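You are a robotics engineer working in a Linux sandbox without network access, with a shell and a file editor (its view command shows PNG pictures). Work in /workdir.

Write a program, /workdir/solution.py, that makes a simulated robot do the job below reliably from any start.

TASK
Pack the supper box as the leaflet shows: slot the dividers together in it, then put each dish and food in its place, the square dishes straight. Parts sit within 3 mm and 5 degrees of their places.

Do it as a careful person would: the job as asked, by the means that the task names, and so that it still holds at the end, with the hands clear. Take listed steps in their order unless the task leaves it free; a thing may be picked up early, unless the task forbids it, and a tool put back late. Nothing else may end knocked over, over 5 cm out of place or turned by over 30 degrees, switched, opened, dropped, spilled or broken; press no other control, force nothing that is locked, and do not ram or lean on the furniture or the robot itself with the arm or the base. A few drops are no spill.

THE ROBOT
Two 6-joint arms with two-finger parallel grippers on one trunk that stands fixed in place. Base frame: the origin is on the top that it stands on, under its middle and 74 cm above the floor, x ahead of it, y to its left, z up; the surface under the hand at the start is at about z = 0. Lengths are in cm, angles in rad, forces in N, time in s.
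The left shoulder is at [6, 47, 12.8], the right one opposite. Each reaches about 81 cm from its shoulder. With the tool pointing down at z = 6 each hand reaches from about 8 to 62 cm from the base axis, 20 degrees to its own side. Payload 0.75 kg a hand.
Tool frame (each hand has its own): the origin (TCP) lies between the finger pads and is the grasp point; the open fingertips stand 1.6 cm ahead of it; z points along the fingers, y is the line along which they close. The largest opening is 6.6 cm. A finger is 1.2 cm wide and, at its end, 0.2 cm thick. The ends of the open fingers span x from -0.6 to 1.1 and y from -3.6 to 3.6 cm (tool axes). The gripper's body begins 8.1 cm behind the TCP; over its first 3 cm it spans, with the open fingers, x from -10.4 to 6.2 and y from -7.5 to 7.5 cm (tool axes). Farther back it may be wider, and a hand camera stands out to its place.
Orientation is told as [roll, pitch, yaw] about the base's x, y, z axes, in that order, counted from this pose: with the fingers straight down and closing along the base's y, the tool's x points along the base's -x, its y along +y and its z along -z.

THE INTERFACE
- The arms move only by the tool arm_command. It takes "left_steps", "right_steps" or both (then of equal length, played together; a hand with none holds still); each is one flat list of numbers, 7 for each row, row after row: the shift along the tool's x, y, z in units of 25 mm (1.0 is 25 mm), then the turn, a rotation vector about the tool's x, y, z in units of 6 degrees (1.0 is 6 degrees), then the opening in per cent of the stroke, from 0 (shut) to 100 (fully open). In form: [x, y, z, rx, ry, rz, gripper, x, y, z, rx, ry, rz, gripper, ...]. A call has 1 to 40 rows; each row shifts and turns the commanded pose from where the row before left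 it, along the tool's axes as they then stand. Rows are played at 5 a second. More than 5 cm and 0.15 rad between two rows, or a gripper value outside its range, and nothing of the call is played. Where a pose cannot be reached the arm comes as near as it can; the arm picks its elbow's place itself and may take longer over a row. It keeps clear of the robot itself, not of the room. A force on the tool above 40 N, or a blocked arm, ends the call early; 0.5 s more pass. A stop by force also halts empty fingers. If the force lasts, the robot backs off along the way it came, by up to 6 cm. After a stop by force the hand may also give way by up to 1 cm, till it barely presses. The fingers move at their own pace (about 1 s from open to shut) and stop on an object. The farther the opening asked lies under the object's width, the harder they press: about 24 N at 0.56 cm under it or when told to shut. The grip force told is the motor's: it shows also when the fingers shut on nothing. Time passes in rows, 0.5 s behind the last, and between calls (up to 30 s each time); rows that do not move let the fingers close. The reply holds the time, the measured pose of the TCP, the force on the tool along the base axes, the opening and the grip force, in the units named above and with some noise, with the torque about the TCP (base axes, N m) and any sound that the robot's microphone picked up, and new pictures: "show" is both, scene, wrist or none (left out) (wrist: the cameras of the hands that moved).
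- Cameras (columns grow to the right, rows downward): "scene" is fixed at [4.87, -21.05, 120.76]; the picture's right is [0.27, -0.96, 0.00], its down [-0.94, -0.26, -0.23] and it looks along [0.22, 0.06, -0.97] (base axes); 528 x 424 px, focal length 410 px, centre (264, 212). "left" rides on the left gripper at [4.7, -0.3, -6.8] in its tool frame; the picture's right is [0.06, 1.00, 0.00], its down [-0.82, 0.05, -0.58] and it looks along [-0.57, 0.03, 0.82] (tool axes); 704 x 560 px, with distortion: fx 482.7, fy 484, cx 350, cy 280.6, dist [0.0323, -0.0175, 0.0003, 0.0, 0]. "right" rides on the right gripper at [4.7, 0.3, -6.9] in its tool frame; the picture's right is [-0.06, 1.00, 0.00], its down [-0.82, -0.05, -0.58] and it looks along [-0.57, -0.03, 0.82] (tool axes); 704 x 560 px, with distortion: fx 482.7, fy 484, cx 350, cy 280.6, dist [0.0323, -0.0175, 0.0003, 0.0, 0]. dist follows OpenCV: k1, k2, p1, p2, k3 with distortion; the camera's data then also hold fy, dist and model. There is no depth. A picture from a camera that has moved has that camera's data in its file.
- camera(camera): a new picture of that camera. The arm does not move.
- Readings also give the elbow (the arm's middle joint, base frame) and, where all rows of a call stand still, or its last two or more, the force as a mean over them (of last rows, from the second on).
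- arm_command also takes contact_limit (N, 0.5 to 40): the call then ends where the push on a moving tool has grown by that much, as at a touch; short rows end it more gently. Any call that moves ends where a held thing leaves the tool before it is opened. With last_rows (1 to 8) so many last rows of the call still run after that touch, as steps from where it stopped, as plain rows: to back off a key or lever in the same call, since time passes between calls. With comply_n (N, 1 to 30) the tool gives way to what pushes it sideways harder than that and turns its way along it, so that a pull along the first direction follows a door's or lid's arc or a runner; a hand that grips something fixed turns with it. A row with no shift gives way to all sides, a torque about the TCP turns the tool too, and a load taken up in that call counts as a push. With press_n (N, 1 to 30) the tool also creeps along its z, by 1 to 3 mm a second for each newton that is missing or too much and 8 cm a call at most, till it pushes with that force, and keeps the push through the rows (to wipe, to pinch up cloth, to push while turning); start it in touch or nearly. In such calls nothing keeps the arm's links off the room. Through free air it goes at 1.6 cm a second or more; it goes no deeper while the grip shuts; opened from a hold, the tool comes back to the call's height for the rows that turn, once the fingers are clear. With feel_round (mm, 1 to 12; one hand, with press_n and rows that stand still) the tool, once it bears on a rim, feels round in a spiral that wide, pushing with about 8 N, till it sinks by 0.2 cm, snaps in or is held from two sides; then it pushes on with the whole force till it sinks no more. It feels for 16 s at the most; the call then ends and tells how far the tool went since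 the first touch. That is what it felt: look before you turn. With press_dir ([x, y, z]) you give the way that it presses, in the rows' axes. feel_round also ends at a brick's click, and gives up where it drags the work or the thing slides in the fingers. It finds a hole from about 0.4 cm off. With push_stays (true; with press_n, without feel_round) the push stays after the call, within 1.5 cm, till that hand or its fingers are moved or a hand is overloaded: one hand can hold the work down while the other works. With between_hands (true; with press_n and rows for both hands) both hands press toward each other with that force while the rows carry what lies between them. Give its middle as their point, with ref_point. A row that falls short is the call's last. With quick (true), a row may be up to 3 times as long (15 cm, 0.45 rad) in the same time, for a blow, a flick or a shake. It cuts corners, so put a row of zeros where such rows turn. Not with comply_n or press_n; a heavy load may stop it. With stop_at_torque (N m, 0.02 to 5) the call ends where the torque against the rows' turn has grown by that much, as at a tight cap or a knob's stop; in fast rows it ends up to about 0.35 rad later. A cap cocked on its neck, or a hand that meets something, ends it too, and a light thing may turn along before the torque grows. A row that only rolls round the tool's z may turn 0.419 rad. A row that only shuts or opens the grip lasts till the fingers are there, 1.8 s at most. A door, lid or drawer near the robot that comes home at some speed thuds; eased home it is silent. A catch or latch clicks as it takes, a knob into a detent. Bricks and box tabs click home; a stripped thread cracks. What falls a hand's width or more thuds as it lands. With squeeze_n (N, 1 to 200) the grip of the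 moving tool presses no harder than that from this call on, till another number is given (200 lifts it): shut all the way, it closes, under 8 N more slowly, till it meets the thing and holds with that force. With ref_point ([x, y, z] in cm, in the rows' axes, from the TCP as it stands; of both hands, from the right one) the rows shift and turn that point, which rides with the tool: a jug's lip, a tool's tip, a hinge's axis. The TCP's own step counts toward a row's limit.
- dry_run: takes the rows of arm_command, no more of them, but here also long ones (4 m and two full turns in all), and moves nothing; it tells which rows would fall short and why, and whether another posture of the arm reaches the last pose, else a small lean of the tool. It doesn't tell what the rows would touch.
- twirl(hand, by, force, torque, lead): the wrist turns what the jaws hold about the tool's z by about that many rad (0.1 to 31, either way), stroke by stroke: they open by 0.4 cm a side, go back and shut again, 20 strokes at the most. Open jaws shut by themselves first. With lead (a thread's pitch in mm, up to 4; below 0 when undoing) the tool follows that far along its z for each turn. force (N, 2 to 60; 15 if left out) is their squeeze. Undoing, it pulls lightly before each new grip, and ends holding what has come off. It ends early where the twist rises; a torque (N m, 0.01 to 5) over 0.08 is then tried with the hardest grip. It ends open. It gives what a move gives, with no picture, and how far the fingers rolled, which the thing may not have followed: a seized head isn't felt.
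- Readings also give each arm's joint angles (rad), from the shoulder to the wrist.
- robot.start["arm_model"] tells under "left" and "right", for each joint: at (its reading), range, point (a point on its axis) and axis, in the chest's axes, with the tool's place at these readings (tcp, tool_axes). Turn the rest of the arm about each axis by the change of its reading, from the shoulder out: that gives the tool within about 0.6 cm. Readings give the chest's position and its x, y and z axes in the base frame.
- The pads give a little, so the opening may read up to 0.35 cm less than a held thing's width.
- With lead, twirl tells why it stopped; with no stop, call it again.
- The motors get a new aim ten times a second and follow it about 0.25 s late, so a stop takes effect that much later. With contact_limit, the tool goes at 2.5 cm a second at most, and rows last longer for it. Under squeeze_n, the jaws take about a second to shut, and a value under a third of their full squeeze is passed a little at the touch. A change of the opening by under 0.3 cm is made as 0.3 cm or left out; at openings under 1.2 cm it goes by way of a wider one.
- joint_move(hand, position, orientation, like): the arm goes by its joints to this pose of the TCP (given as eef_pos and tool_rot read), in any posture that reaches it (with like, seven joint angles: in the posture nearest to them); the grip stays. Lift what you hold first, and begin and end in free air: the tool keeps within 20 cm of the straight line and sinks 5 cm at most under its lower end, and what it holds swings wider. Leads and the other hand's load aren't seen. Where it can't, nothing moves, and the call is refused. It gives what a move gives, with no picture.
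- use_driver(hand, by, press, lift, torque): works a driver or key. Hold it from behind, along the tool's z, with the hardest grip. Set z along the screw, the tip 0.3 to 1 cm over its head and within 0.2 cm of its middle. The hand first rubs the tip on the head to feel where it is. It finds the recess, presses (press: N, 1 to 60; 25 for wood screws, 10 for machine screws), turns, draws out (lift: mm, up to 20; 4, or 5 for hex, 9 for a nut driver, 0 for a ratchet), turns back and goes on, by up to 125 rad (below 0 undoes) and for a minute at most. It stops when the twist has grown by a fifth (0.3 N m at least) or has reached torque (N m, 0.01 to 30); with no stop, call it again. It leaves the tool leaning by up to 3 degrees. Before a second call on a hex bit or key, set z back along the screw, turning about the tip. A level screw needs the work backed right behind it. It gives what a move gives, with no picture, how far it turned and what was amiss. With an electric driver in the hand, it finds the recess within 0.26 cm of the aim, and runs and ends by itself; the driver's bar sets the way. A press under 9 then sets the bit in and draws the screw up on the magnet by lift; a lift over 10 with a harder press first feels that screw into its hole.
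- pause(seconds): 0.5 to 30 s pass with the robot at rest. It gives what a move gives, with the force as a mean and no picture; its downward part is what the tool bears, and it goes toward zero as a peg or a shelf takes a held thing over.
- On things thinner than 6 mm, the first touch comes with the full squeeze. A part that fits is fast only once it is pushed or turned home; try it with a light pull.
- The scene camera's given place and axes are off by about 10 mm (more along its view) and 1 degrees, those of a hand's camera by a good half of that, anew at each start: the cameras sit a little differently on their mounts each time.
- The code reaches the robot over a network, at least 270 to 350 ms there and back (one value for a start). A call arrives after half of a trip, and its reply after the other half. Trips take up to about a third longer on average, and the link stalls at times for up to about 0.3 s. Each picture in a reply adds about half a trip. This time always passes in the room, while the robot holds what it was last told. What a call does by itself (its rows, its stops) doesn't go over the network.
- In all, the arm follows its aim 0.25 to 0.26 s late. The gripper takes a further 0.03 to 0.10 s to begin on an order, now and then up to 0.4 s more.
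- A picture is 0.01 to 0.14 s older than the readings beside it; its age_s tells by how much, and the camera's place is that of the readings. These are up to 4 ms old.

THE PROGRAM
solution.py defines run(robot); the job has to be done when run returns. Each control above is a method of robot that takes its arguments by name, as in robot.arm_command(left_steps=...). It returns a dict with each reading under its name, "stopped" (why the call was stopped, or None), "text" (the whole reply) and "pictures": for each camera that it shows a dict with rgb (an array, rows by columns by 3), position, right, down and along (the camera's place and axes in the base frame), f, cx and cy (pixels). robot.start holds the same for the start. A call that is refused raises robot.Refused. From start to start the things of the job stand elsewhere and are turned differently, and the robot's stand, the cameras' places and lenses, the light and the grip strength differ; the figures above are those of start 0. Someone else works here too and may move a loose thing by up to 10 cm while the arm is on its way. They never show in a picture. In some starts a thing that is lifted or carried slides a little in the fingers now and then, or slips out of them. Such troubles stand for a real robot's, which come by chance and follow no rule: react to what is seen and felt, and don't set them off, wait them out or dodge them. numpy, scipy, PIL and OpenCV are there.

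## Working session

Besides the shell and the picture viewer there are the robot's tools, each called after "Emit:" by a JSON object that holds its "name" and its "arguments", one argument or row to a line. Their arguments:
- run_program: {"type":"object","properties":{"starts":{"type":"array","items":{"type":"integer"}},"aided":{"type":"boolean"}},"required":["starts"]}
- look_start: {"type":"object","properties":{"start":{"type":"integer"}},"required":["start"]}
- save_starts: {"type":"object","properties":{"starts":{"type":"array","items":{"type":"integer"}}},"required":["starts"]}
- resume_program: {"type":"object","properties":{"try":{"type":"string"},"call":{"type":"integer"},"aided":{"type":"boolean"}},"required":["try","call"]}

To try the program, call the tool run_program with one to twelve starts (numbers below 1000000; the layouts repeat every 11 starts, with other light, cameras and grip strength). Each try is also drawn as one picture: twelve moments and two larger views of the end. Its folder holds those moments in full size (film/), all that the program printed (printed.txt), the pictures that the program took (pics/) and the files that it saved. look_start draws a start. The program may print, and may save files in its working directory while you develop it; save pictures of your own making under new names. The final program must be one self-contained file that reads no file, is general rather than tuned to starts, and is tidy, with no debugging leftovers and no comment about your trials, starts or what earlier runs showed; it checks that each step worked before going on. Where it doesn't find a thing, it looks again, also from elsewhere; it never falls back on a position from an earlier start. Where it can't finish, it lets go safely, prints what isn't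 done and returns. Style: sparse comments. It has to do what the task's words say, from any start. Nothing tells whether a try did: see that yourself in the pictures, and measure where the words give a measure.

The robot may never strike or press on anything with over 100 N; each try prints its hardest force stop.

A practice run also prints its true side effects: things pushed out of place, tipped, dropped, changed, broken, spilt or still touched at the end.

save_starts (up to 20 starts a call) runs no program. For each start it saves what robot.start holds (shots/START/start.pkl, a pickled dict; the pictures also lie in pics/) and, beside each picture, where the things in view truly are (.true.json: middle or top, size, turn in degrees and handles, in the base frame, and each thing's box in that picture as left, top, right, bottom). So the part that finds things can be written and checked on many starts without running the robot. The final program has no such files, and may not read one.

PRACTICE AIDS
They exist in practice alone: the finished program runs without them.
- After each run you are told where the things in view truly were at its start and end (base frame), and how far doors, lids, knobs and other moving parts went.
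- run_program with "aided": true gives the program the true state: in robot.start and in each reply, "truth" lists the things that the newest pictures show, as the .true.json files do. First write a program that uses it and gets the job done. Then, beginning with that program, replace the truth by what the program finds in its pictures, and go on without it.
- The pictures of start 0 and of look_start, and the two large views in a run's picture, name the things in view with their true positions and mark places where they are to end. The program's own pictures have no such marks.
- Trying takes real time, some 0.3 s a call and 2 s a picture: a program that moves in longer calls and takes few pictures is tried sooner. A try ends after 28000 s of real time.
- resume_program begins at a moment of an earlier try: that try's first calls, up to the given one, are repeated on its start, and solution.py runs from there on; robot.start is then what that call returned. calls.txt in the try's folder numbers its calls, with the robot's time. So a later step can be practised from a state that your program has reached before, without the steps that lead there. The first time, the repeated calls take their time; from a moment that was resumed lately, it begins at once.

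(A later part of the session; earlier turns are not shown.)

```bash
cd /workdir; cat src/50_things.py src/60_motion.py
```

```text
# ---------------------------------------------------------------- things

ANY = (-999, 999)
BLUE, GREEN, YELLOW = ((205, 270), (0.2, 2), ANY), ((52, 160), (0.2, 2), ANY), ((37, 60), (0.5, 2), (0.6, 9))
WHITE, PINK, RED = (ANY, (-1, 0.24), (0.6, 9)), ((-40, 16), (0.09, 0.42), (0.7, 9)), ((-20, 4), (0.4, 2), ANY)
ORANGE, OCHRE = ((13, 24.5), (0.42, 2), (0.85, 9)), ((32.5, 41), (0.44, 0.75), (0.7, 9))
BROWN, CREAM, BLACK = ((12, 28), (0.25, 2), (0.25, 0.95)), ((34, 46), (0.2, 0.5), (0.85, 9)), (ANY, ANY, (-1, 0.48))
UMBER, PAPER, GLOSS = ((0, 50), ANY, (0, 0.75)), (ANY, (-1, 0.13), (0.7, 9)), (ANY, ANY, ANY, (-1, 0.25))


def lathe(*profile):
    """A round body from its radii at some heights."""
    angles = np.arange(40) * np.pi / 20
    return np.vstack([np.c_[r * np.cos(angles), r * np.sin(angles), np.full(40, z)] for r, z in profile])


def square(*profile):
    return np.vstack([grid((-r, r), (-r, r), [z]) for r, z in profile])


def pillow(size, radius=0.0):
    ball = unit(grid(*[(0, 0.41, 1)] * 3)[1:]) * radius + np.array(size) / 2 - radius
    return np.unique(np.vstack([ball * signs for signs in corners((2, 2, 2))]), axis=0) + [0, 0, size[2] / 2]


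class Kind:
    """A shape of convex, coloured parts, with its origin in the middle of its bounds.

    It looks the same after a turn by period degrees, and may lie in one of the falls (attitude, odds)."""

    def __init__(self, name, period, falls, parts, marks=(), walls=0, floors=(0, 1.2), screens=(), sheen=None):
        self.name, self.period, self.floors, self.sheen = name, period * DEG, floors, sheen
        self.rests = [(np.eye(4), 1), *falls]
        self.size = np.ptp(np.vstack([part for part, _ in parts]), axis=0)
        self.parts = [(part - [0, 0, self.size[2] / 2], colour) for part, colour in [*parts, *marks]]
        self.solids, self.screens = len(parts), list(screens)
        self.points = np.vstack([part for part, _ in self.parts])
        self.radius = length(self.points).max()
        x, y, z = self.size / 2
        self.hull = grid(np.linspace(-x, x, int(x) + 2), (-y, y), (-z, z))
        self.blocks = [block(0, 0, 0, x, y, z) if period else block(0, 0, 0, x, z)]
        if walls:
            self.blocks = [(turn(Z, k * 2 * np.pi / walls) @ shift(x - 0.16), np.array([0.16, x * np.tan(np.pi / walls), z]))
                           for k in range(walls)]

    def foot(self, pose):
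        return moved(pose, self.points)[:, 2].min()

    def resting(self, pose, floor):
        return shift(z=floor - self.foot(pose)) @ pose

    def outline(self, pose, count, blocks=(), marks=True):
        """Points, tangents and part numbers of the edges that a camera sees of the shape at this pose."""
        parts = [part for part, _ in self.parts[:None if marks else self.solids]]
        spacing = 2 * np.pi * min(self.radius, 7) / length(pose[:3, 3]) / count
        pieces, fronts = [], []
        for k in np.argsort([length(moved(pose, part).mean(0)) for part in parts]):
            pixels = np.float32(project(np.eye(3), moved(pose, parts[k])) * 500)
            ring = parts[k][cv2.convexHull(pixels, returnPoints=False)[:, 0]]
            runs, rays = np.roll(ring, -1, 0) - ring, unit(moved(pose, ring))
            planes = np.cross(rays, np.roll(rays, -1, 0))
            ends = np.cumsum(length(planes))
            places = np.arange(spacing / 2, ends[-1], spacing)
            side = np.searchsorted(ends, places)
            points = ring[side] + runs[side] * (1 - (ends[side] - places) / length(planes)[side])[:, None]
            seen = ~blocked([*blocks, *carried(pose, self.screens)], np.zeros((1, 3)), moved(pose, points))
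            for front in fronts:
                seen &= (unit(moved(pose, points)) @ front.T).min(1) < -0.005
            fronts.append(unit(planes))
            pieces.append((points[seen], unit(runs[side])[seen], np.full(seen.sum(), k)))
        return map(np.concatenate, zip(*pieces))

    def tints(self, view, pixels, parts):
        """How well the pixels, a row for each point, have the colour of that point's part."""
        fit = np.zeros(pixels.shape[:2], np.float32)
        for k in np.unique(parts):
            fit[parts == k] = sample(tint(view, self.sheen or self.parts[k][1]), pixels[parts == k])
        return fit

    def match(self, view, pose, reach, blocks=()):
        points, tangents, parts = self.outline(pose, 40 + 12 * min(self.radius, 7), blocks)

        def strength(lines, colours):
            step, outward = colours[:, 4:] - colours[:, :-4], 2.5 * (lines[:, 2:3] - lines[:, :1])
            inside, outside = (self.tints(view, lines[:, 2:-2] + way * outward, parts) for way in (-1, 1))
            rise = np.sqrt(length(2 * step - step.mean(2, keepdims=True)) / 7)
            return rise * (1 + (inside - outside) * (0.8 if reach > 3 else 0.3))

        return view.match(pose, points, tangents, reach, strength)

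    def sides(self, view, pose, steps, width, blocks, marks):
        """Colour fit just inside and just outside the outline for each shift, where it is seen, and the parts."""
        back = inverse(view.camera)
        count = (20 + 3 * min(self.radius, 7)) * np.clip(0.3 / width, 0.5, 2)
        points, tangents, parts = self.outline(back @ pose, count, carried(back, blocks), marks)
        points, tangents = moved(back @ pose, points), tangents @ (back @ pose)[:3, :3].T
        pixels = project(view.lens, points[:, None] + steps @ back[:3, :3].T)
        outward = (unit(np.cross(tangents, points))[:, :2] * width * view.lens[0, 0] / points[:, 2:])[:, None]
        seen = ~marked(view.hidden, pixels) & (points[:, 2:] > 2)
        return self.tints(view, pixels - outward, parts), self.tints(view, pixels + outward, parts), seen, parts

    def contrast(self, views, pose, steps, width=0.3, blocks=(), fees=0.0):
        """How well the right colours end at the outline, at the best shift of the pose, and that pose."""
        total, count = 0, 0
        for view in views:
            inside, outside, seen, _ = self.sides(view, pose, steps, width, blocks, False)
            total, count = total + ((inside - outside) * seen).sum(0), count + np.maximum(seen.sum(0), 0.7 * len(seen))
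        scores = total / np.maximum(count, 1) - fees
        return scores.max(), shift(*steps[scores.argmax()]) @ pose

    def colouring(self, views, pose, blocks=()):
        """How well each colour shows, in the part where it shows best."""
        samples = [self.sides(view, pose, np.zeros((1, 3)), 0.13, blocks, True) for view in views]
        inside, _, seen, parts = map(np.concatenate, zip(*samples))
        inside, parts, best = inside[seen], parts[seen[:, 0]], {}
        for k in np.unique(parts):
            colour = self.parts[k][1]
            best[colour] = max(best.get(colour, 0), min(1, 2 * inside[parts == k].mean()))
        return np.mean([*best.values()] or [0])

    def fit(self, views, pose, spread, reaches, blocks=(), play=0.04, frame=np.eye(4)):
        """Returns the fitted pose and the share of the outline that lies on edges."""
        screens = {view: carried(inverse(view.camera), blocks) for view in views}
        return refine(pose, spread, reaches, [(view, view.camera) for view in views],
                      lambda view, at, reach: self.match(view, at, reach, screens[view]), play, frame)[:2]

    def end_edges(self, view, pose, slips, blocks):
        """For each slip of a divider along itself, how many points of its ends lie on an edge that reddens outward."""
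        back = inverse(view.camera)
        points, tangents, _ = self.outline(back @ pose, 250, carried(back, blocks))
        points, tangents = (part[np.abs(tangents[:, 0]) < 0.5] for part in (points, tangents))
        pixels = view.pixels(moved(pose, points[:, None] + slips[:, None] * [1, 0, 0]))
        along = view.pixels(moved(pose, points + 0.01 * tangents)) - view.pixels(moved(pose, points))
        outward = unit(along)[:, None, ::-1] * [2, -2]
        red = np.log(cv2.GaussianBlur(np.float32(view.rgb[..., 0]), (0, 0), 0.8) + 15)
        rises = sample(red, pixels + outward) - sample(red, pixels - outward)
        return (np.clip(rises / 0.4, -0.5, 1) * ~marked(view.hidden, pixels)).sum(0)

    def fit_strip(self, views, start, across, blocks):
        """Fits a divider, then its ends apart; returns its pose, the share on edges and whether the ends were clear."""
        pose, _ = self.fit(views, start, [across, across, 0.6, 0.001, 0.08, across / 12], (25, 12, 6, 3), blocks, 0.02, level(start))
        pose, slips = pose @ shift(offset(pose, start)[0]), np.linspace(-1.5, 1.5, 61)
        votes = sum(self.end_edges(view, pose, slips, blocks) for view in views) - 3 * slips ** 2
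        pose = pose @ shift(slips[votes.argmax()])
        pose, share = self.fit(views, pose, [0.1, 0.3, 0.3, 0.001, 0.03, 0.02], (8, 5, 3, 3), blocks, 0.02, level(pose))
        return pose, share, votes.max() > 10 and share > 0.7

    def confirm(self, views, pose, blocks):
        """Fits the shape at rest close to a pose; returns a score up to 1 and the pose."""
        pose, share = self.fit(views, pose, [1, 1, 0.06, 0.01, 0.01, 0.3], (9, 5, 3, 3), blocks)
        if 0.3 < share < 0.8 and len(views) > 1:
            loose = [1, 1, 0.6] + [0.8 / self.radius] * 3
            leaning, better = self.fit(views, pose, loose, (9, 9, 5, 3, 3), blocks)
            pose, share = (leaning, better - 0.12) if better - 0.12 > share else (pose, share)
        contrast, _ = self.contrast(views, pose, np.zeros((1, 3)), blocks=blocks)
        _, odds = max(self.rests, key=lambda rest: np.abs(rest[0][2, :2]) @ np.abs(pose[2, :2]) + rest[0][2, 2] * pose[2, 2])
        spine = moved(pose, np.linspace(-0.45, 0.45, 9)[:, None] * self.size * [1, 0, 0])
        odds *= np.median(distance_to(blocks, spine[:, None])) > 0.2 and self.foot(pose) > -0.7
        return odds * share * self.colouring(views, pose, blocks) * min(1, 0.4 + 1.5 * contrast), pose

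    def align(self, views, near, attitude, floor, blocks):
        """The best contrast and pose at rest in an attitude, about a level pose."""
        stages = [(np.arange(0, max(self.period if abs(attitude[2, 2]) > 0.5 else 2 * np.pi, 0.02) - 0.01, 15 * DEG), 2, 2)]
        if self.radius > 6:
            stages = [(np.array([-3, 0, 3]) * DEG, 7, 5), (np.arange(-2, 3) * DEG, 2, 1)]
        for yaws, along, across in stages:
            steps = grid(np.linspace(-along, along, 17), np.arange(-across, across + 0.1, 0.25), [0]) @ near[:3, :3].T
            poses = [self.resting(near @ turn(Z, yaw) @ attitude, floor) for yaw in yaws]
            contrast, pose = max((self.contrast(views, pose, steps, blocks=blocks) for pose in poses), key=first)
            near = flat(*pose[:2, 3], heading(pose))
        return contrast, pose

    def seek(self, views, near, blocks=(), floors=None):
        """The best score and pose of the shape at rest about a level pose."""
        best = 0, None
        for (attitude, odds), floor in itertools.product(self.rests, floors or self.floors):
            contrast, pose = self.align(views, near, attitude, floor, blocks) if best[0] < odds else (0, None)
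            if contrast > 0.1:
                best = max(best, self.confirm(views, pose, blocks), key=first)
        return best

    def spot(self, views, blocks, count, within=True):
        """Scores and poses at the likeliest places in a part of the map, the best first."""
        height, found = self.size[2] * 0.6 + min(self.floors), []
        for colour, part in {colour: part for part, colour in self.parts[self.solids - 1::-1]}.items():
            charts, seen = map(np.array, zip(*[view.from_above(tint(view, colour), height) for view in views]))
            weights = np.array([view.weight(MAP) for view in views]) * seen
            chart = (charts * weights).sum(0) / (weights.sum(0) + 0.1) * within
            chart[distance_to(blocks, MAP[..., None, :] + [0, 0, 1.7]) < 0] = 0
            extent = np.ptp(part, axis=0)[:2]
            size = np.maximum(0.8 * extent, extent - 1.2) + 0.4
            for near in rectangles(chart, size, 1.8, 1 if self.radius < 6 else 45, count):
                chosen = best_views(views, moved(near, corners(self.size * [0.7, 0.7, 0])) + [0, 0, height], blocks)
                for yaw in (0, np.pi)[:1 + (self.period > 4)] if chosen else ():
                    found.append(self.seek(chosen, near @ turn(Z, yaw), blocks))
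        return sorted([pair for pair in found if pair[0]], key=first, reverse=True)


def best_views(views, points, blocks, count=3):
    worth = [view.weight(points).mean() * (view.sees(points) & ~blocked(blocks, view.camera[None, :3, 3], points)).mean() ** 3
             for view in views]
    return [views[k] for k in np.argsort(worth)[::-1][:count] if worth[k] > 0.15 * max(worth)]


def dish(name, colour, rim):
    return Kind(name, 90, [(ON_SIDE, 0.6), (UPSIDE_DOWN, 0.65)], [(square((2.45, 0), (2.84, 1.78)), colour)],
                [(square((2.81, 1.79)), rim), (square((2.58, 1.8)), colour)], walls=4)


ON_SIDE, ON_END, UPSIDE_DOWN = turn(X, np.pi / 2), turn(Y, np.pi / 2), turn(X, np.pi)
WHITE_DISH, GREEN_DISH = dish('white dish', WHITE, BLUE), dish('green dish', GREEN, UMBER)
BOWL = Kind('blue bowl', 0, [(ON_SIDE, 0.7), (UPSIDE_DOWN, 0.8)],
            [(lathe((1.98, 0), (2.41, 0.44), (2.79, 2.45), (2.74, 2.5)), BLUE)], walls=8)
RADISH = Kind('radish', 0, [(ON_SIDE, 0.95)], [(lathe((1.52, 0), (1.75, 0.26), (1.75, 2.84), (1.52, 3.1)), OCHRE)])
SALMON = Kind('salmon', 180, [(ON_SIDE, 0.85), (ON_END, 0.85)], [(pillow((4.02, 2.63, 2.3), 0.45), ORANGE)])
OMELETTE = Kind('omelette', 180, [(ON_SIDE, 0.85), (ON_END, 0.85)], [(pillow((3.8, 2.8, 2.42), 0.53), YELLOW)])
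RICE = Kind('rice cake', 0, [(ON_SIDE, 0.8), (UPSIDE_DOWN, 0.7)],
            [(lathe((2.53, 0), (2.69, 0.34), (2.69, 2.63), (2.54, 2.89)), WHITE),
             (lathe((0.28, 2.85), (0.66, 3.03), (0.81, 3.31), (0.66, 3.59), (0.28, 3.78)), RED)])
POT = Kind('soy pot', 0, [(ON_SIDE, 0.95)],
           [(lathe((1.51, 0), (1.87, 0.38), (1.87, 3.18), (1.7, 3.68)), BROWN),
            (lathe((1.78, 3.68), (1.78, 4.1)), CREAM), (lathe((0.27, 4.1), (0.5, 4.92)), BROWN)])
SWEET = Kind('bean sweet', 0, [(UPSIDE_DOWN, 0.8)],
             [(lathe((1.8, 0), (2.39, 0.45), (2.43, 1.1), (2.27, 1.9), (1.66, 2.6), (0.8, 2.98), (0.1, 3.1)), PINK)])
LONG_DIVIDER, SHORT_DIVIDER = (
    Kind(name, 180, [(ON_SIDE, 0.9)], [(pillow((span, 0.6, 3.6)), BLACK)], floors=(0, 0.6, 1.6, BOX_HEIGHT), sheen=GLOSS)
    for name, span in (('long divider', 26.8), ('short divider', 17.8)))

NOTCHES = {LONG_DIVIDER: grid((-4.6, 4.6), [0], (0.5, 0.9, 1.3)), SHORT_DIVIDER: grid([0], [0], (-0.5, -0.9, -1.3))}


def notched(kind, views, pose):
    """How much lighter than the divider around them the places of its notches are."""
    points = moved(pose, NOTCHES[kind][:, None] + grid(np.linspace(-1.2, 1.2, 13), [0], [0]))
    lines = np.vstack([sample(view.rgb[..., 0], view.pixels(points)) * view.sees(points).all(1)[:, None] for view in views])
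    return (lines[:, 4:-4].max(1) - np.maximum(lines[:, 0], lines[:, -1]).astype(float)).mean()


RACK_SLOTS = ((LONG_DIVIDER, 4.45), (SHORT_DIVIDER, 0), (SHORT_DIVIDER, -4.45))
RACK = block(0, 0, -1.6, 7.5, 6.1, 0.8)
FULL_RACK = Kind('rack', 360, [], [(pillow(kind.size) + [0, y, 0], BLACK) for kind, y in RACK_SLOTS],
                 floors=(0.6,), screens=[RACK])
BOARD = Kind('board', 180, [], [(pillow((25, 17, 1.2), 0.2), CREAM)], floors=(0,))
LEAFLET = Kind('leaflet', 360, [], [(np.array([[x, y, z] for x in (-21, 21) for y, z in ((-9.6, 0), (4.3, 26.2))]), PAPER)])
LEAFLET_STAND = [(shift(y=-2.65) @ turn(X, 62 * DEG) @ shift(z=-2), np.array([21.2, 15, 2.1])), block(0, 4, -3, 21.2, 6, 10)]


def spot_leaflet(views):
    """The pose of the leaflet, which faces the robot from the far side, and the share of its outline seen."""
    pose = shift(65, -5, 13.3)
    for reach in ((15, 36), (7.5, 7.5)):
        steps = grid(*[np.arange(-far, far + 1, 1.5) for far in reach], [0])
        _, pose = max((LEAFLET.contrast(views, flat(*pose[:2, 3], yaw * DEG, 13.3), steps, 1.2)
                       for yaw in range(-115, -64, 5)), key=first)
    views = sorted(views, key=lambda view: -LEAFLET.contrast([view], pose, np.zeros((1, 3)), 1.2)[0])[:5]
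    return LEAFLET.fit(views, pose, [2, 2, 0, 0, 0, 0.1], (25, 12, 6, 3), play=0.1)

# ---------------------------------------------------------------- moving and looking

TRAVEL_HEIGHT = 7.0
POLE = [block(0, 0, 60, 2.5, 60), block(0, 0, 2, 5, 2.5)]
BEHIND_POLE = [block(-10, 0, 60, 10, 4, 60)]
STANDS = [part for y in (47, -47) for part in (block(6, y, 8, 5.5, 8), block(6, y, 1, 9.7, 1.5))]
BACK_OF_TABLE = [block(66, 0, 14, 17, 90, 14)]
PANTRY_CORNERS = [block(74, 52, 5, 10, 20, 5), block(74, -62, 10, 10, 21, 10.5)]
TABLE = grid(np.arange(2, 72, 4), np.arange(-70, 54, 4), [1.5])


class Cell:
    """The two arms and what stands in their way."""

    def __init__(self, robot):
        self.arms = [Arm(robot, 'left'), Arm(robot, 'right')]
        self.random = np.random.default_rng(0)
        self.furniture = BACK_OF_TABLE
        self.box = None

    def other(self, arm):
        return self.arms[arm is self.arms[0]]

    def nearer(self, point):
        return sorted(self.arms, key=lambda arm: length(arm.shoulder[:3, 3] - point))

    def leeway(self, centres, radii):
        return np.minimum(distance_to(self.furniture + POLE + BEHIND_POLE, centres, radii),
                          distance_to(STANDS, centres[..., :-6, :], radii[:-6]))

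    def room(self, arm, joints, floor=TRAVEL_HEIGHT, mate=None):
        """How far the arm is, at these joints, from the floor level, the furniture and the other arm."""
        centres, radii = arm.balls(joints)
        room = self.leeway(centres, radii) - 1.4
        others, sizes = self.other(arm).balls(mate)
        squares = ((centres ** 2).sum(-1)[..., None] + (others ** 2).sum(-1)[..., None, :]
                   - 2 * centres @ np.swapaxes(others, -1, -2))
        room = np.minimum(room, (np.sqrt(np.abs(squares)) - radii[:, None] - sizes).min((-1, -2)) - 2)
        return np.minimum(room, (centres[..., 2] - radii).min(-1) - floor)

    def route(self, arm, goal):
        """Joint positions that lead to goal through free air, or None."""
        def folded(joints, share):
            return joints + share * (PARKED - joints) * [0, 1, 1, 1, 1, 0]

        start = arm.joints
        needed = max(min(0, self.room(arm, np.array([start, goal])).min() - 0.2), -1.3)
        middle = (start + goal) / 2
        ways = [[]] + [[folded(middle, share)] for share in (0.15, 0.3, 0.6)]
        ways += [[folded(start, share), folded(goal, share)] for share in (0.2, 0.5, 1)]
        for near in ([middle], [folded(start, 0.3), folded(goal, 0.3)]):
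            ways += list(near + self.random.normal(0, 0.45, (60, len(near), 6)) * [1, 0.6, 0.6, 1, 1, 2])
        for way in ways:
            stops = [start, *way, goal]
            joints = np.vstack([np.linspace(a, b, int(np.abs(b - a).max() / 0.06) + 4)[1:]
                                for a, b in zip(stops, stops[1:])])
            if all(map(within_limits, way)) and outreach(joints).min() > 6 and self.room(arm, joints).min() > needed:
                return stops[1:]
        return None

    def travel(self, arm, goal):
        way = self.route(arm, goal)
        if way is None and self.park(self.other(arm)):
            way = self.route(arm, goal)
        if way is None:
            raise Trouble(f'the {arm.name} arm has no free way')
        arm.follow(way, 2.5 if arm.held else 4.0)
        arm.swing()

    def park(self, arm):
        """Folds an empty arm away; tells whether it moved."""
        way = None if arm.held or np.abs(arm.joints - PARKED).max() < 0.1 else self.route(arm, PARKED)
        if way:
            arm.follow(way, 4.0)
        return bool(way)

    def viewpoints(self, arm, points, distance, elevation, blocks=(), count=1500, targets=None):
        """Random joint positions that aim the camera at the targets, with the points that each sees."""
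        targets = points.mean(0)[None] if targets is None else targets
        azimuth, roll = self.random.uniform(-np.pi, np.pi, (2, count))
        cameras = turn(Z, azimuth) @ turn(Y, np.pi / 2 + self.random.uniform(*elevation, count) * DEG) @ turn(Z, roll)
        cameras[:, :3, 3] = (self.random.choice(targets, count)
                             - self.random.uniform(*distance, (count, 1)) * cameras[:, :3, 2])
        cameras = cameras @ turn(X, -self.random.uniform(0.02, 0.25, count))
        joints = arm.solve(cameras @ inverse(arm.mount))
        good = within_limits(joints) & (distance_to(STANDS, moved(cameras @ inverse(arm.mount), GRIPPER[:, :3])) > 9)
        joints, cameras = joints[good], cameras[good]
        seen = ~marked(finger_mask(arm, FULL_OPENING, 20), project(arm.lens, moved(inverse(cameras), points)))
        eyes = cameras[:, None, :3, 3]
        seen &= ~blocked([*blocks, *POLE], eyes, points[None])
        centres, radii = self.other(arm).balls()
        for centre, radius in zip(centres[radii > 0], radii[radii > 0]):
            part = np.clip(((centre - eyes) * (points - eyes)).sum(2) / ((points - eyes) ** 2).sum(2), 0, 1)
            seen &= length(eyes + part[..., None] * (points - eyes) - centre) > radius + 0.5
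        return joints, cameras, seen

    def snap(self, arm):
        view = arm.picture()
        self.other(arm).read(arm.reply)
        view.mate = self.other(arm).joints
        view.hide(self.other(arm))
        return view

    def visit(self, arm, joints, costs):
        """Takes a picture from the cheapest of the joint positions that can be reached."""
        order = np.argsort(costs)[:150]
        order = order[np.isfinite(costs[order])]
        for k in order[self.room(arm, joints[order]) > 0.5][:4] if len(order) else ():
            way = self.route(arm, joints[k])
            if way:
                arm.jaws = FULL_OPENING
                try:
                    arm.follow(way, 4.0)
                    return self.snap(arm)
                except Trouble as trouble:
                    print(f'Looking round: {trouble}.')
        return None

    def look(self, arm, points, distance, elevation, blocks=(), unlike=None, axis=np.zeros(3)):
        """Takes a picture of the points, from another side (of axis) than the view unlike; None if it cannot."""
        joints, cameras, seen = self.viewpoints(arm, points, distance, elevation, [*blocks, *self.furniture])
        rays, across = cameras[:, :3, 3] - points.mean(0), np.eye(3) - np.outer(axis, axis)
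        costs = 10 * (1 - seen.mean(1)) + 0.25 * length(joints - arm.joints) + 0.06 * length(rays)
        if unlike:
            costs += 4 * np.maximum(unit(rays @ across) @ unit((unlike.camera[:3, 3] - points.mean(0)) @ across), 0.3)
        return self.visit(arm, joints, np.where(seen.mean(1) > 0.4, costs, np.inf))

    def survey(self, count, views=()):
        """Adds pictures from high up, count for each arm, of the parts of the table seen least."""
        views = list(views)
        for arm in self.arms:
            self.park(self.other(arm))
            side = TABLE[TABLE[:, 1] * np.sign(arm.shoulder[1, 3]) > -12]
            for _ in range(count):
                joints, cameras, seen = self.viewpoints(arm, side, (38, 56), (50, 90), count=3000, targets=side)
                lack = np.maximum(1 - sum(view.weight(side) * view.sees(side) for view in views), 0.05)
                gain = np.minimum(view_weight(cameras[:, None, :3, 3] - side) * seen, lack).sum(1)
                views += filter(None, [self.visit(arm, joints, 2 * length(joints - arm.joints) - gain)])
        return views

    def calibration_poses(self, arm, count):
        """Views of the box that differ as much as can be, in a short order."""
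        joints, _, seen = self.viewpoints(arm, moved(self.box, BOX_RIM), (24, 48), (38, 90), self.furniture, 5000)
        joints = joints[np.argsort(-seen.mean(1))[:max((seen.mean(1) > 0.7).sum(), 60)][:400]]
        joints = joints[self.room(arm, joints) > 3]
        if len(joints) < count:
            raise Trouble(f'the {arm.name} arm cannot look at the box')
        scaled = joints * [3, 1.5, 1.5, 1, 1, 0.6]
        chosen = [0]
        while len(chosen) < count:
            chosen.append(length(scaled[:, None] - scaled[chosen]).min(1).argmax())
        poses, rest = [arm.joints], list(joints[chosen])
        while rest:
            poses.append(rest.pop(length(np.array(rest) - poses[-1]).argmin()))
        return poses[1:]

    def calibrate(self):
        """Calibrates both arms on the box and returns the pictures taken, or None if they do not agree."""
        for arm in self.arms:
            arm.set_errors(np.zeros(18))
        views, sightings = self.survey(3), []
        fingers = {arm: measure_fingers([view for view in views if view.arm is arm]) for arm in self.arms}
        self.box = spot_box(views)
        if self.box is None:
            return None
        for arm in self.arms[::-1]:
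            self.park(self.other(arm))
            own = []
            for joints in self.calibration_poses(arm, 10):
                for view in filter(None, [self.visit(arm, joints[None], np.zeros(1))]):
                    views.append(view)
                    own += filter(None, [sight_box(view, self.box)])
                    self.box = adjust([arm], self.box, own, fingers) if own else self.box
            if len(own) < 6:
                return None
            sightings += own
            fingers[arm] = measure_fingers([view for view in views if view.arm is arm])
            balance([view for view in views if view.arm is arm])
        self.box = adjust(self.arms, self.box, sightings, fingers)
        misfits = [np.median(np.abs(matches.misses(inverse(view.camera) @ self.box))) for view, matches in sightings]
        for view in views:
            view.hide(self.other(view.arm))
        note('calibrated', self.box, len(sightings), max(misfits))
        return views if sorted(misfits)[-2] < 2 else None
```

```bash
cd /workdir; cat src/70_job.py
```

```text
# ---------------------------------------------------------------- the job

def grips(width, height, depth, offsets=(0,), attitude=np.eye(4), fee=0.0):
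    """Tool poses in a thing's frame that reach depth beyond a point at height, with their widths and costs."""
    return [(attitude @ shift(along, 0, height) @ pointing(0, tilt * DEG) @ shift(z=depth), width,
             fee + ((tilt + 7 * along) / (15 if along else 35)) ** 2)
            for along in offsets for tilt in (0, 15, -15, 30, -30, 40, -40, 50, -50)]


class Thing:
    """Something to be packed: its place in the box, the ways to grip it, and where it was last seen."""

    def __init__(self, kind, x, y, raised, squeeze, ways, yaw=0.0):
        self.kind, self.squeeze = kind, squeeze
        self.place = flat(x, y, yaw, BOX_FLOOR + raised + kind.size[2] / 2)
        self.spins = turn(Z, np.arange(0, 6.28, kind.period or 15 * DEG))
        if kind is RADISH:
            self.spins = np.vstack([self.spins, self.spins @ UPSIDE_DOWN])
        tools, self.widths, self.fees = map(np.array, zip(*ways))
        self.grips = self.spins @ tools[:, None]
        self.divider = kind in (LONG_DIVIDER, SHORT_DIVIDER)
        # A divider is let go while it still stands proud, and only from a grip at its middle.
        self.drop = shift(z=2.4 * self.divider)
        self.ends = grid((-kind.size[0] / 2, kind.size[0] / 2), [0], [-kind.size[2] / 2])
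        self.pose, self.sure, self.done, self.tries = None, False, False, 0


def supper():
    """The things in the order of the leaflet."""
    def dish_grips(width, rim, depth):
        return grips(width, rim, depth) + grips(width - 0.2, 0, 0.4, attitude=UPSIDE_DOWN, fee=6)

    def slice_grips(kind):
        return grips(kind.size[1], 0.3, 0.25) + grips(kind.size[0], 0.3, 0.25, attitude=turn(Z, np.pi / 2), fee=0.7)

    def round_grips(width, height):
        return grips(width, height, 0.3) + grips(width, -height, 0.3, attitude=UPSIDE_DOWN, fee=6)

    def strip_grips(*offsets):
        """By the faces from the top edge or, if it lies flat, by both edges."""
        return grips(0.6, 0.7, 0.7, offsets[:3]) + [
            way for side in (ON_SIDE, inverse(ON_SIDE)) for depth, fee in ((0.15, 3), (-0.1, 5))
            for way in grips(3.6, 0, depth, offsets, side, fee)]

    long, short = strip_grips(0, 6, -6, 11, -11), strip_grips(0, 6, -6)
    column, row, dish_floor = 9.2, 4.65, 0.52
    return [Thing(LONG_DIVIDER, 0, 0, 0, 200, long),
            Thing(SHORT_DIVIDER, -4.6, 0, 0, 200, short, np.pi / 2),
            Thing(SHORT_DIVIDER, 4.6, 0, 0, 200, short, np.pi / 2),
            Thing(GREEN_DISH, column, row, 0, 10, dish_grips(5.6, 0.9, 0.6)),
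            Thing(WHITE_DISH, 0, row, 0, 10, dish_grips(5.6, 0.9, 0.6)),
            Thing(BOWL, -column, row, 0, 10, dish_grips(5.3, 1.25, 0.8)),
            Thing(OMELETTE, column, row, dish_floor, 4, slice_grips(OMELETTE)),
            Thing(SALMON, 0, row, dish_floor, 4, slice_grips(SALMON)),
            Thing(RADISH, -column, row, dish_floor, 4, grips(3.5, 0.85, 0.3)),
            Thing(SWEET, column, -row, 0, 4, round_grips(4.8, -0.3)),
            Thing(POT, 0, -row, 0, 8, round_grips(3.75, -0.15)),
            Thing(RICE, -column, -row, 0, 4, round_grips(5.25, -0.1))]


def strain(arm, tools):
    """How hard it is for an arm to come down to each tool pose; inf where it cannot."""
    joints, slant = arm.solve(np.array([tools, shift(z=TRAVEL_HEIGHT) @ tools])), np.abs(tools[..., 2, 1])
    good = within_limits(joints).all(0) & (np.ptp(joints, axis=0).max(-1) < 1) & (slant < 0.45)
    return np.where(good, stiffness(joints).sum(0) + 20 * slant ** 2, np.inf)


def stiffness(joints):
    """A cost that grows toward the ends of the joints' ranges."""
    return np.exp(np.minimum(np.abs(joints - (JOINT_LOW + JOINT_HIGH) / 2) - (JOINT_HIGH - JOINT_LOW) / 2, 1) / 0.15).sum(-1)


def cheapest(costs):
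    return np.unravel_index(np.argmin(costs), np.shape(costs))


class Finder(Cell):
    """Keeps track of the box and the things."""

    def __init__(self, robot):
        super().__init__(robot)
        self.things, self.fixtures = supper(), []

    def obstacles(self, but=None, sure=False):
        things = [thing for thing in self.things if thing is not but and thing.pose is not None and thing.sure >= sure]
        return (carried(self.box, BOX_WALLS) + self.fixtures
                + [part for thing in things for part in carried(thing.pose, thing.kind.blocks)])

    def in_box(self, pose):
        return (np.abs((inverse(self.box) @ pose)[:2, 3]) < np.array(BOX_INSIDE) / 2 + 1).all()

    def miss(self, thing):
        """The shift and turn of a thing from its place."""
        steps = np.array([offset(self.box @ thing.place @ spin, thing.pose) for spin in thing.spins])
        return steps[length(steps[:, 3:]).argmin()]

    def slotted(self, thing, pose):
        """For each end of a divider at a pose, whether it is in its slot."""
        ends = np.abs(moved(inverse(self.box @ thing.place) @ pose, thing.ends) - thing.ends * [0, 0, 1])
        near = np.abs(ends - thing.ends[1] * [1, 0, 0]) < [1.5, 0.33, SLOT_DEPTH - 0.15]
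        return near.all(1) & thing.divider & (lean(pose) < 20 * DEG)

    def in_place(self, thing):
        """What has been put right more often is judged by limits nearer to those of the task."""
        step, slack = self.miss(thing), min(0.14 + 0.035 * thing.tries, 0.29)
        note('miss', thing.kind.name, step[:3], step[3:] / DEG, thing.tries)
        if thing.divider:
            return self.slotted(thing, thing.pose).all() and moved(thing.pose, thing.ends)[:, 2].max() < BOX_FLOOR + slack
        return (length(step[:2]) < slack and abs(step[2]) < 0.4 and length(step[3:5]) < 12 * DEG
                and abs(step[5]) * bool(thing.kind.period) < 16 * slack * DEG)

    def awkwardness(self, box):
        """How hard the places are to reach; the box looks the same from both ends."""
        return sum(min((strain(arm, box @ thing.place @ thing.grips).min(1) + thing.fees * thing.widths).min()
                       for arm in self.arms) for thing in self.things[3:])

    def take_stock(self):
        """Calibrates, then notes where everything seems to be."""
        views = self.calibrate() or self.calibrate() or self.calibrate()
        if not views:
            raise Trouble('the arms could not be calibrated on the box')
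        self.box = min(self.box, self.box @ turn(Z, np.pi), key=self.awkwardness)
        leaflet, share = spot_leaflet(views)
        if share < 0.6:
            views = self.survey(3, views)
            leaflet, share = spot_leaflet(views)
        note('leaflet', leaflet, share)
        stand = carried(leaflet, LEAFLET_STAND)
        if share > 0.4:
            self.furniture = stand + PANTRY_CORNERS
        taken = [(self.box, np.array([14.4, 9.9, BOX_HEIGHT]))] + stand + PANTRY_CORNERS + POLE + STANDS
        for _, pose in BOARD.spot(views, taken, 2)[:1]:
            self.fixtures += carried(pose, BOARD.blocks)
        for score, pose in FULL_RACK.spot(views, taken, 4)[:1]:
            note('rack', pose, score)
            self.fixtures += carried(pose, [RACK])
            taken += carried(pose, FULL_RACK.blocks)
            for thing, (_, y) in zip(self.things, RACK_SLOTS):
                thing.pose = pose @ shift(y=y)
        found = [(score, thing, pose) for thing in self.things[3:] for score, pose in thing.kind.spot(views, taken, 6)]
        for _, thing, pose in sorted(found, key=first, reverse=True):
            if thing.pose is None and all(other.pose is None or length((other.pose - pose)[:2, 3]) > 3
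                                          for other in self.things):
                thing.pose = pose
        for thing in self.things[3:]:
            try:
                self.locate(thing)
            except Trouble as trouble:
                print(f'Taking stock: {trouble}.')

    def anchor(self, view):
        """Corrects the camera pose of a picture by the box in it."""
        screens = [part for thing in self.things if thing.pose is not None and not thing.divider
                   for part in carried(thing.pose, thing.kind.blocks)]
        screens += [(arm.load(), arm.held.kind.size / 2) for arm in self.arms if arm.held]
        screens = carried(inverse(self.box), screens)
        divided = all(thing.pose is not None and self.in_box(thing.pose) for thing in self.things[:3])
        seen, share, matches = refine(self.box, [0.4, 0.4, 0.15, 0.005, 0.005, 0.012], (25, 12, 6, 3, 3), [(view, view.camera)],
                                      functools.partial(match_box, blocks=screens, divided=divided))
        step = offset(self.box, seen)
        note('anchor', view, share, matches[0].sought, step[:3], step[3:] / DEG)
        if share < 0.4 or length(step[:2]) > 1 or abs(step[5]) > 3 * DEG:
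            self.find_box()
            raise Trouble('the box was not where it had been')
        view.correction = self.box @ inverse(seen)

    def fit_divider(self, thing, views, pose, across):
        """Fits a divider at the box, leaving out what is as black as it: the rim, the outside and the other dividers."""
        for view in views:
            for at, half in carried(self.box, BOX_WALLS):
                outside = (view.camera - at)[:2, 3] @ (at - self.box)[:2, 3] > 0
                view.cover([(at, half) if outside else (shift(z=half[2] - 0.05) @ at, half * [1, 1, 0.02])])
            for other in self.things[:3]:
                if other is not thing and other.done:
                    view.cover(carried(other.pose, other.kind.blocks))
        return thing.kind.fit_strip(views, pose, across, self.obstacles(thing))

    def as_read(self, view, pose):
        """Where a pose in the box lies by the readings of the arm that took the picture."""
        if self.in_box(pose):
            self.anchor(view)
        return inverse(view.correction) @ pose

    def move_box(self, box):
        for thing in self.things:
            if thing.pose is not None and self.in_box(thing.pose):
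                thing.pose = box @ inverse(self.box) @ thing.pose
        self.box = box

    def follow_box(self, views):
        """Takes the box to be where anchored pictures show it; returns the change."""
        drift = np.mean([offset(self.box, inverse(view.correction) @ self.box) for view in views], 0)
        change = self.box @ flat(*drift[[0, 1, 5]]) @ inverse(self.box)
        self.move_box(change @ self.box)
        return change

    def find_box(self):
        arms = [arm for arm in self.nearer(self.box[:3, 3]) if not arm.held]
        for spread in (1, 1.5):
            views = self.inspect(moved(self.box, BOX_RIM * [spread, spread, 1]), 32 * spread, arms, [])
            for start in filter(np.any, [self.box, spot_box(views)]) if views else ():
                start = start @ turn(Z, np.pi * (start[:2, 0] @ self.box[:2, 0] < 0))
                box, share, _ = refine(start, [2, 2, 0, 0, 0, 0.1], (45, 25, 12, 6, 3, 3),
                                       [(view, view.camera) for view in views], match_box, 0.1)
                note('find_box', share, offset(self.box, box))
                if share > 0.6:
                    return self.move_box(box)
        raise Trouble('the box was not found again')

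    def inspect(self, points, distance, arms, blocks, axis=np.zeros(3)):
        """Two pictures of the points from different sides, or none."""
        for elevation, farther in ((60, 8), (35, 22)):
            for arm in arms:
                self.park(self.other(arm))
                top = self.look(arm, points, (distance, distance + farther), (elevation, 90), blocks)
                side = top and self.look(arm, points, (distance, distance + 20), (35, 75), blocks, top, axis)
                if side:
                    return [top, side]
        return []

    def examine(self, thing, pose):
        """Looks for a thing at and around a pose; tells whether it is there."""
        kind, blocks, boxed = thing.kind, self.obstacles(thing, sure=not thing.divider), self.in_box(pose)
        views = self.inspect(moved(pose, corners(kind.size + [1.5, 1.5, 0])), 18 + 0.45 * kind.size[0],
                             self.nearer(pose[:3, 3]), blocks, pose[:3, 0] * thing.divider)
        if not views:
            return False
        for view in views if boxed else ():
            self.anchor(view)
        if self.slotted(thing, pose).any():
            upright = righted(pose) @ turn(Y, -np.arcsin(pose[2, 0]))
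            fits = [self.fit_divider(thing, views, start, 0.2) for start in (upright, self.box @ thing.place)]
            options = [(share * kind.colouring(views, found, blocks), found) for found, share, _ in fits]
        else:
            options = [kind.confirm(views, pose, blocks)]
        if max(options, key=first)[0] < (0.5 if boxed else 0.75):
            options += kind.spot(views, blocks, 2, length(MAP - pose[:3, 3]) < 14)
        score, found = max(options, key=first)
        note('examine', kind, views, score, found)
        if score < 0.4:
            return False
        if thing.divider and lean(found) > 50 * DEG:
            note('notches', notched(kind, views, found), notched(kind, views, found @ UPSIDE_DOWN))
            found = max(found, found @ UPSIDE_DOWN, key=functools.partial(notched, kind, views))
        thing.pose, thing.sure = found, length((found - pose)[:3, 3]) < 3
        self.follow_box(views)
        return True

    def guesses(self, thing):
        """Where a thing may be: where it was last, else nearby, else anywhere on the table."""
        last = thing.pose
        if last is not None:
            yield last
        for count in (0, 2, 4)[last is None:]:
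            views = self.survey(count) if count else self.inspect(last[:3, 3] + grid((-12, 0, 12), (-12, 0, 12), [0]), 36,
                                                                  self.nearer(last[:3, 3]), [])
            spots = thing.kind.spot(views, self.obstacles(thing, sure=not thing.divider), 6) if views else []
            yield from [pose for score, pose in spots if score > 0.2][:1 + count]

    def locate(self, thing):
        empty = []
        for pose in self.guesses(thing):
            if sum(length((pose - other)[:2, 3]) < 3 for other in empty) < 2:
                if self.examine(thing, pose):
                    return
                empty.append(pose)
        thing.pose = None
        raise Trouble(f'the {thing.kind.name} was not found')
```

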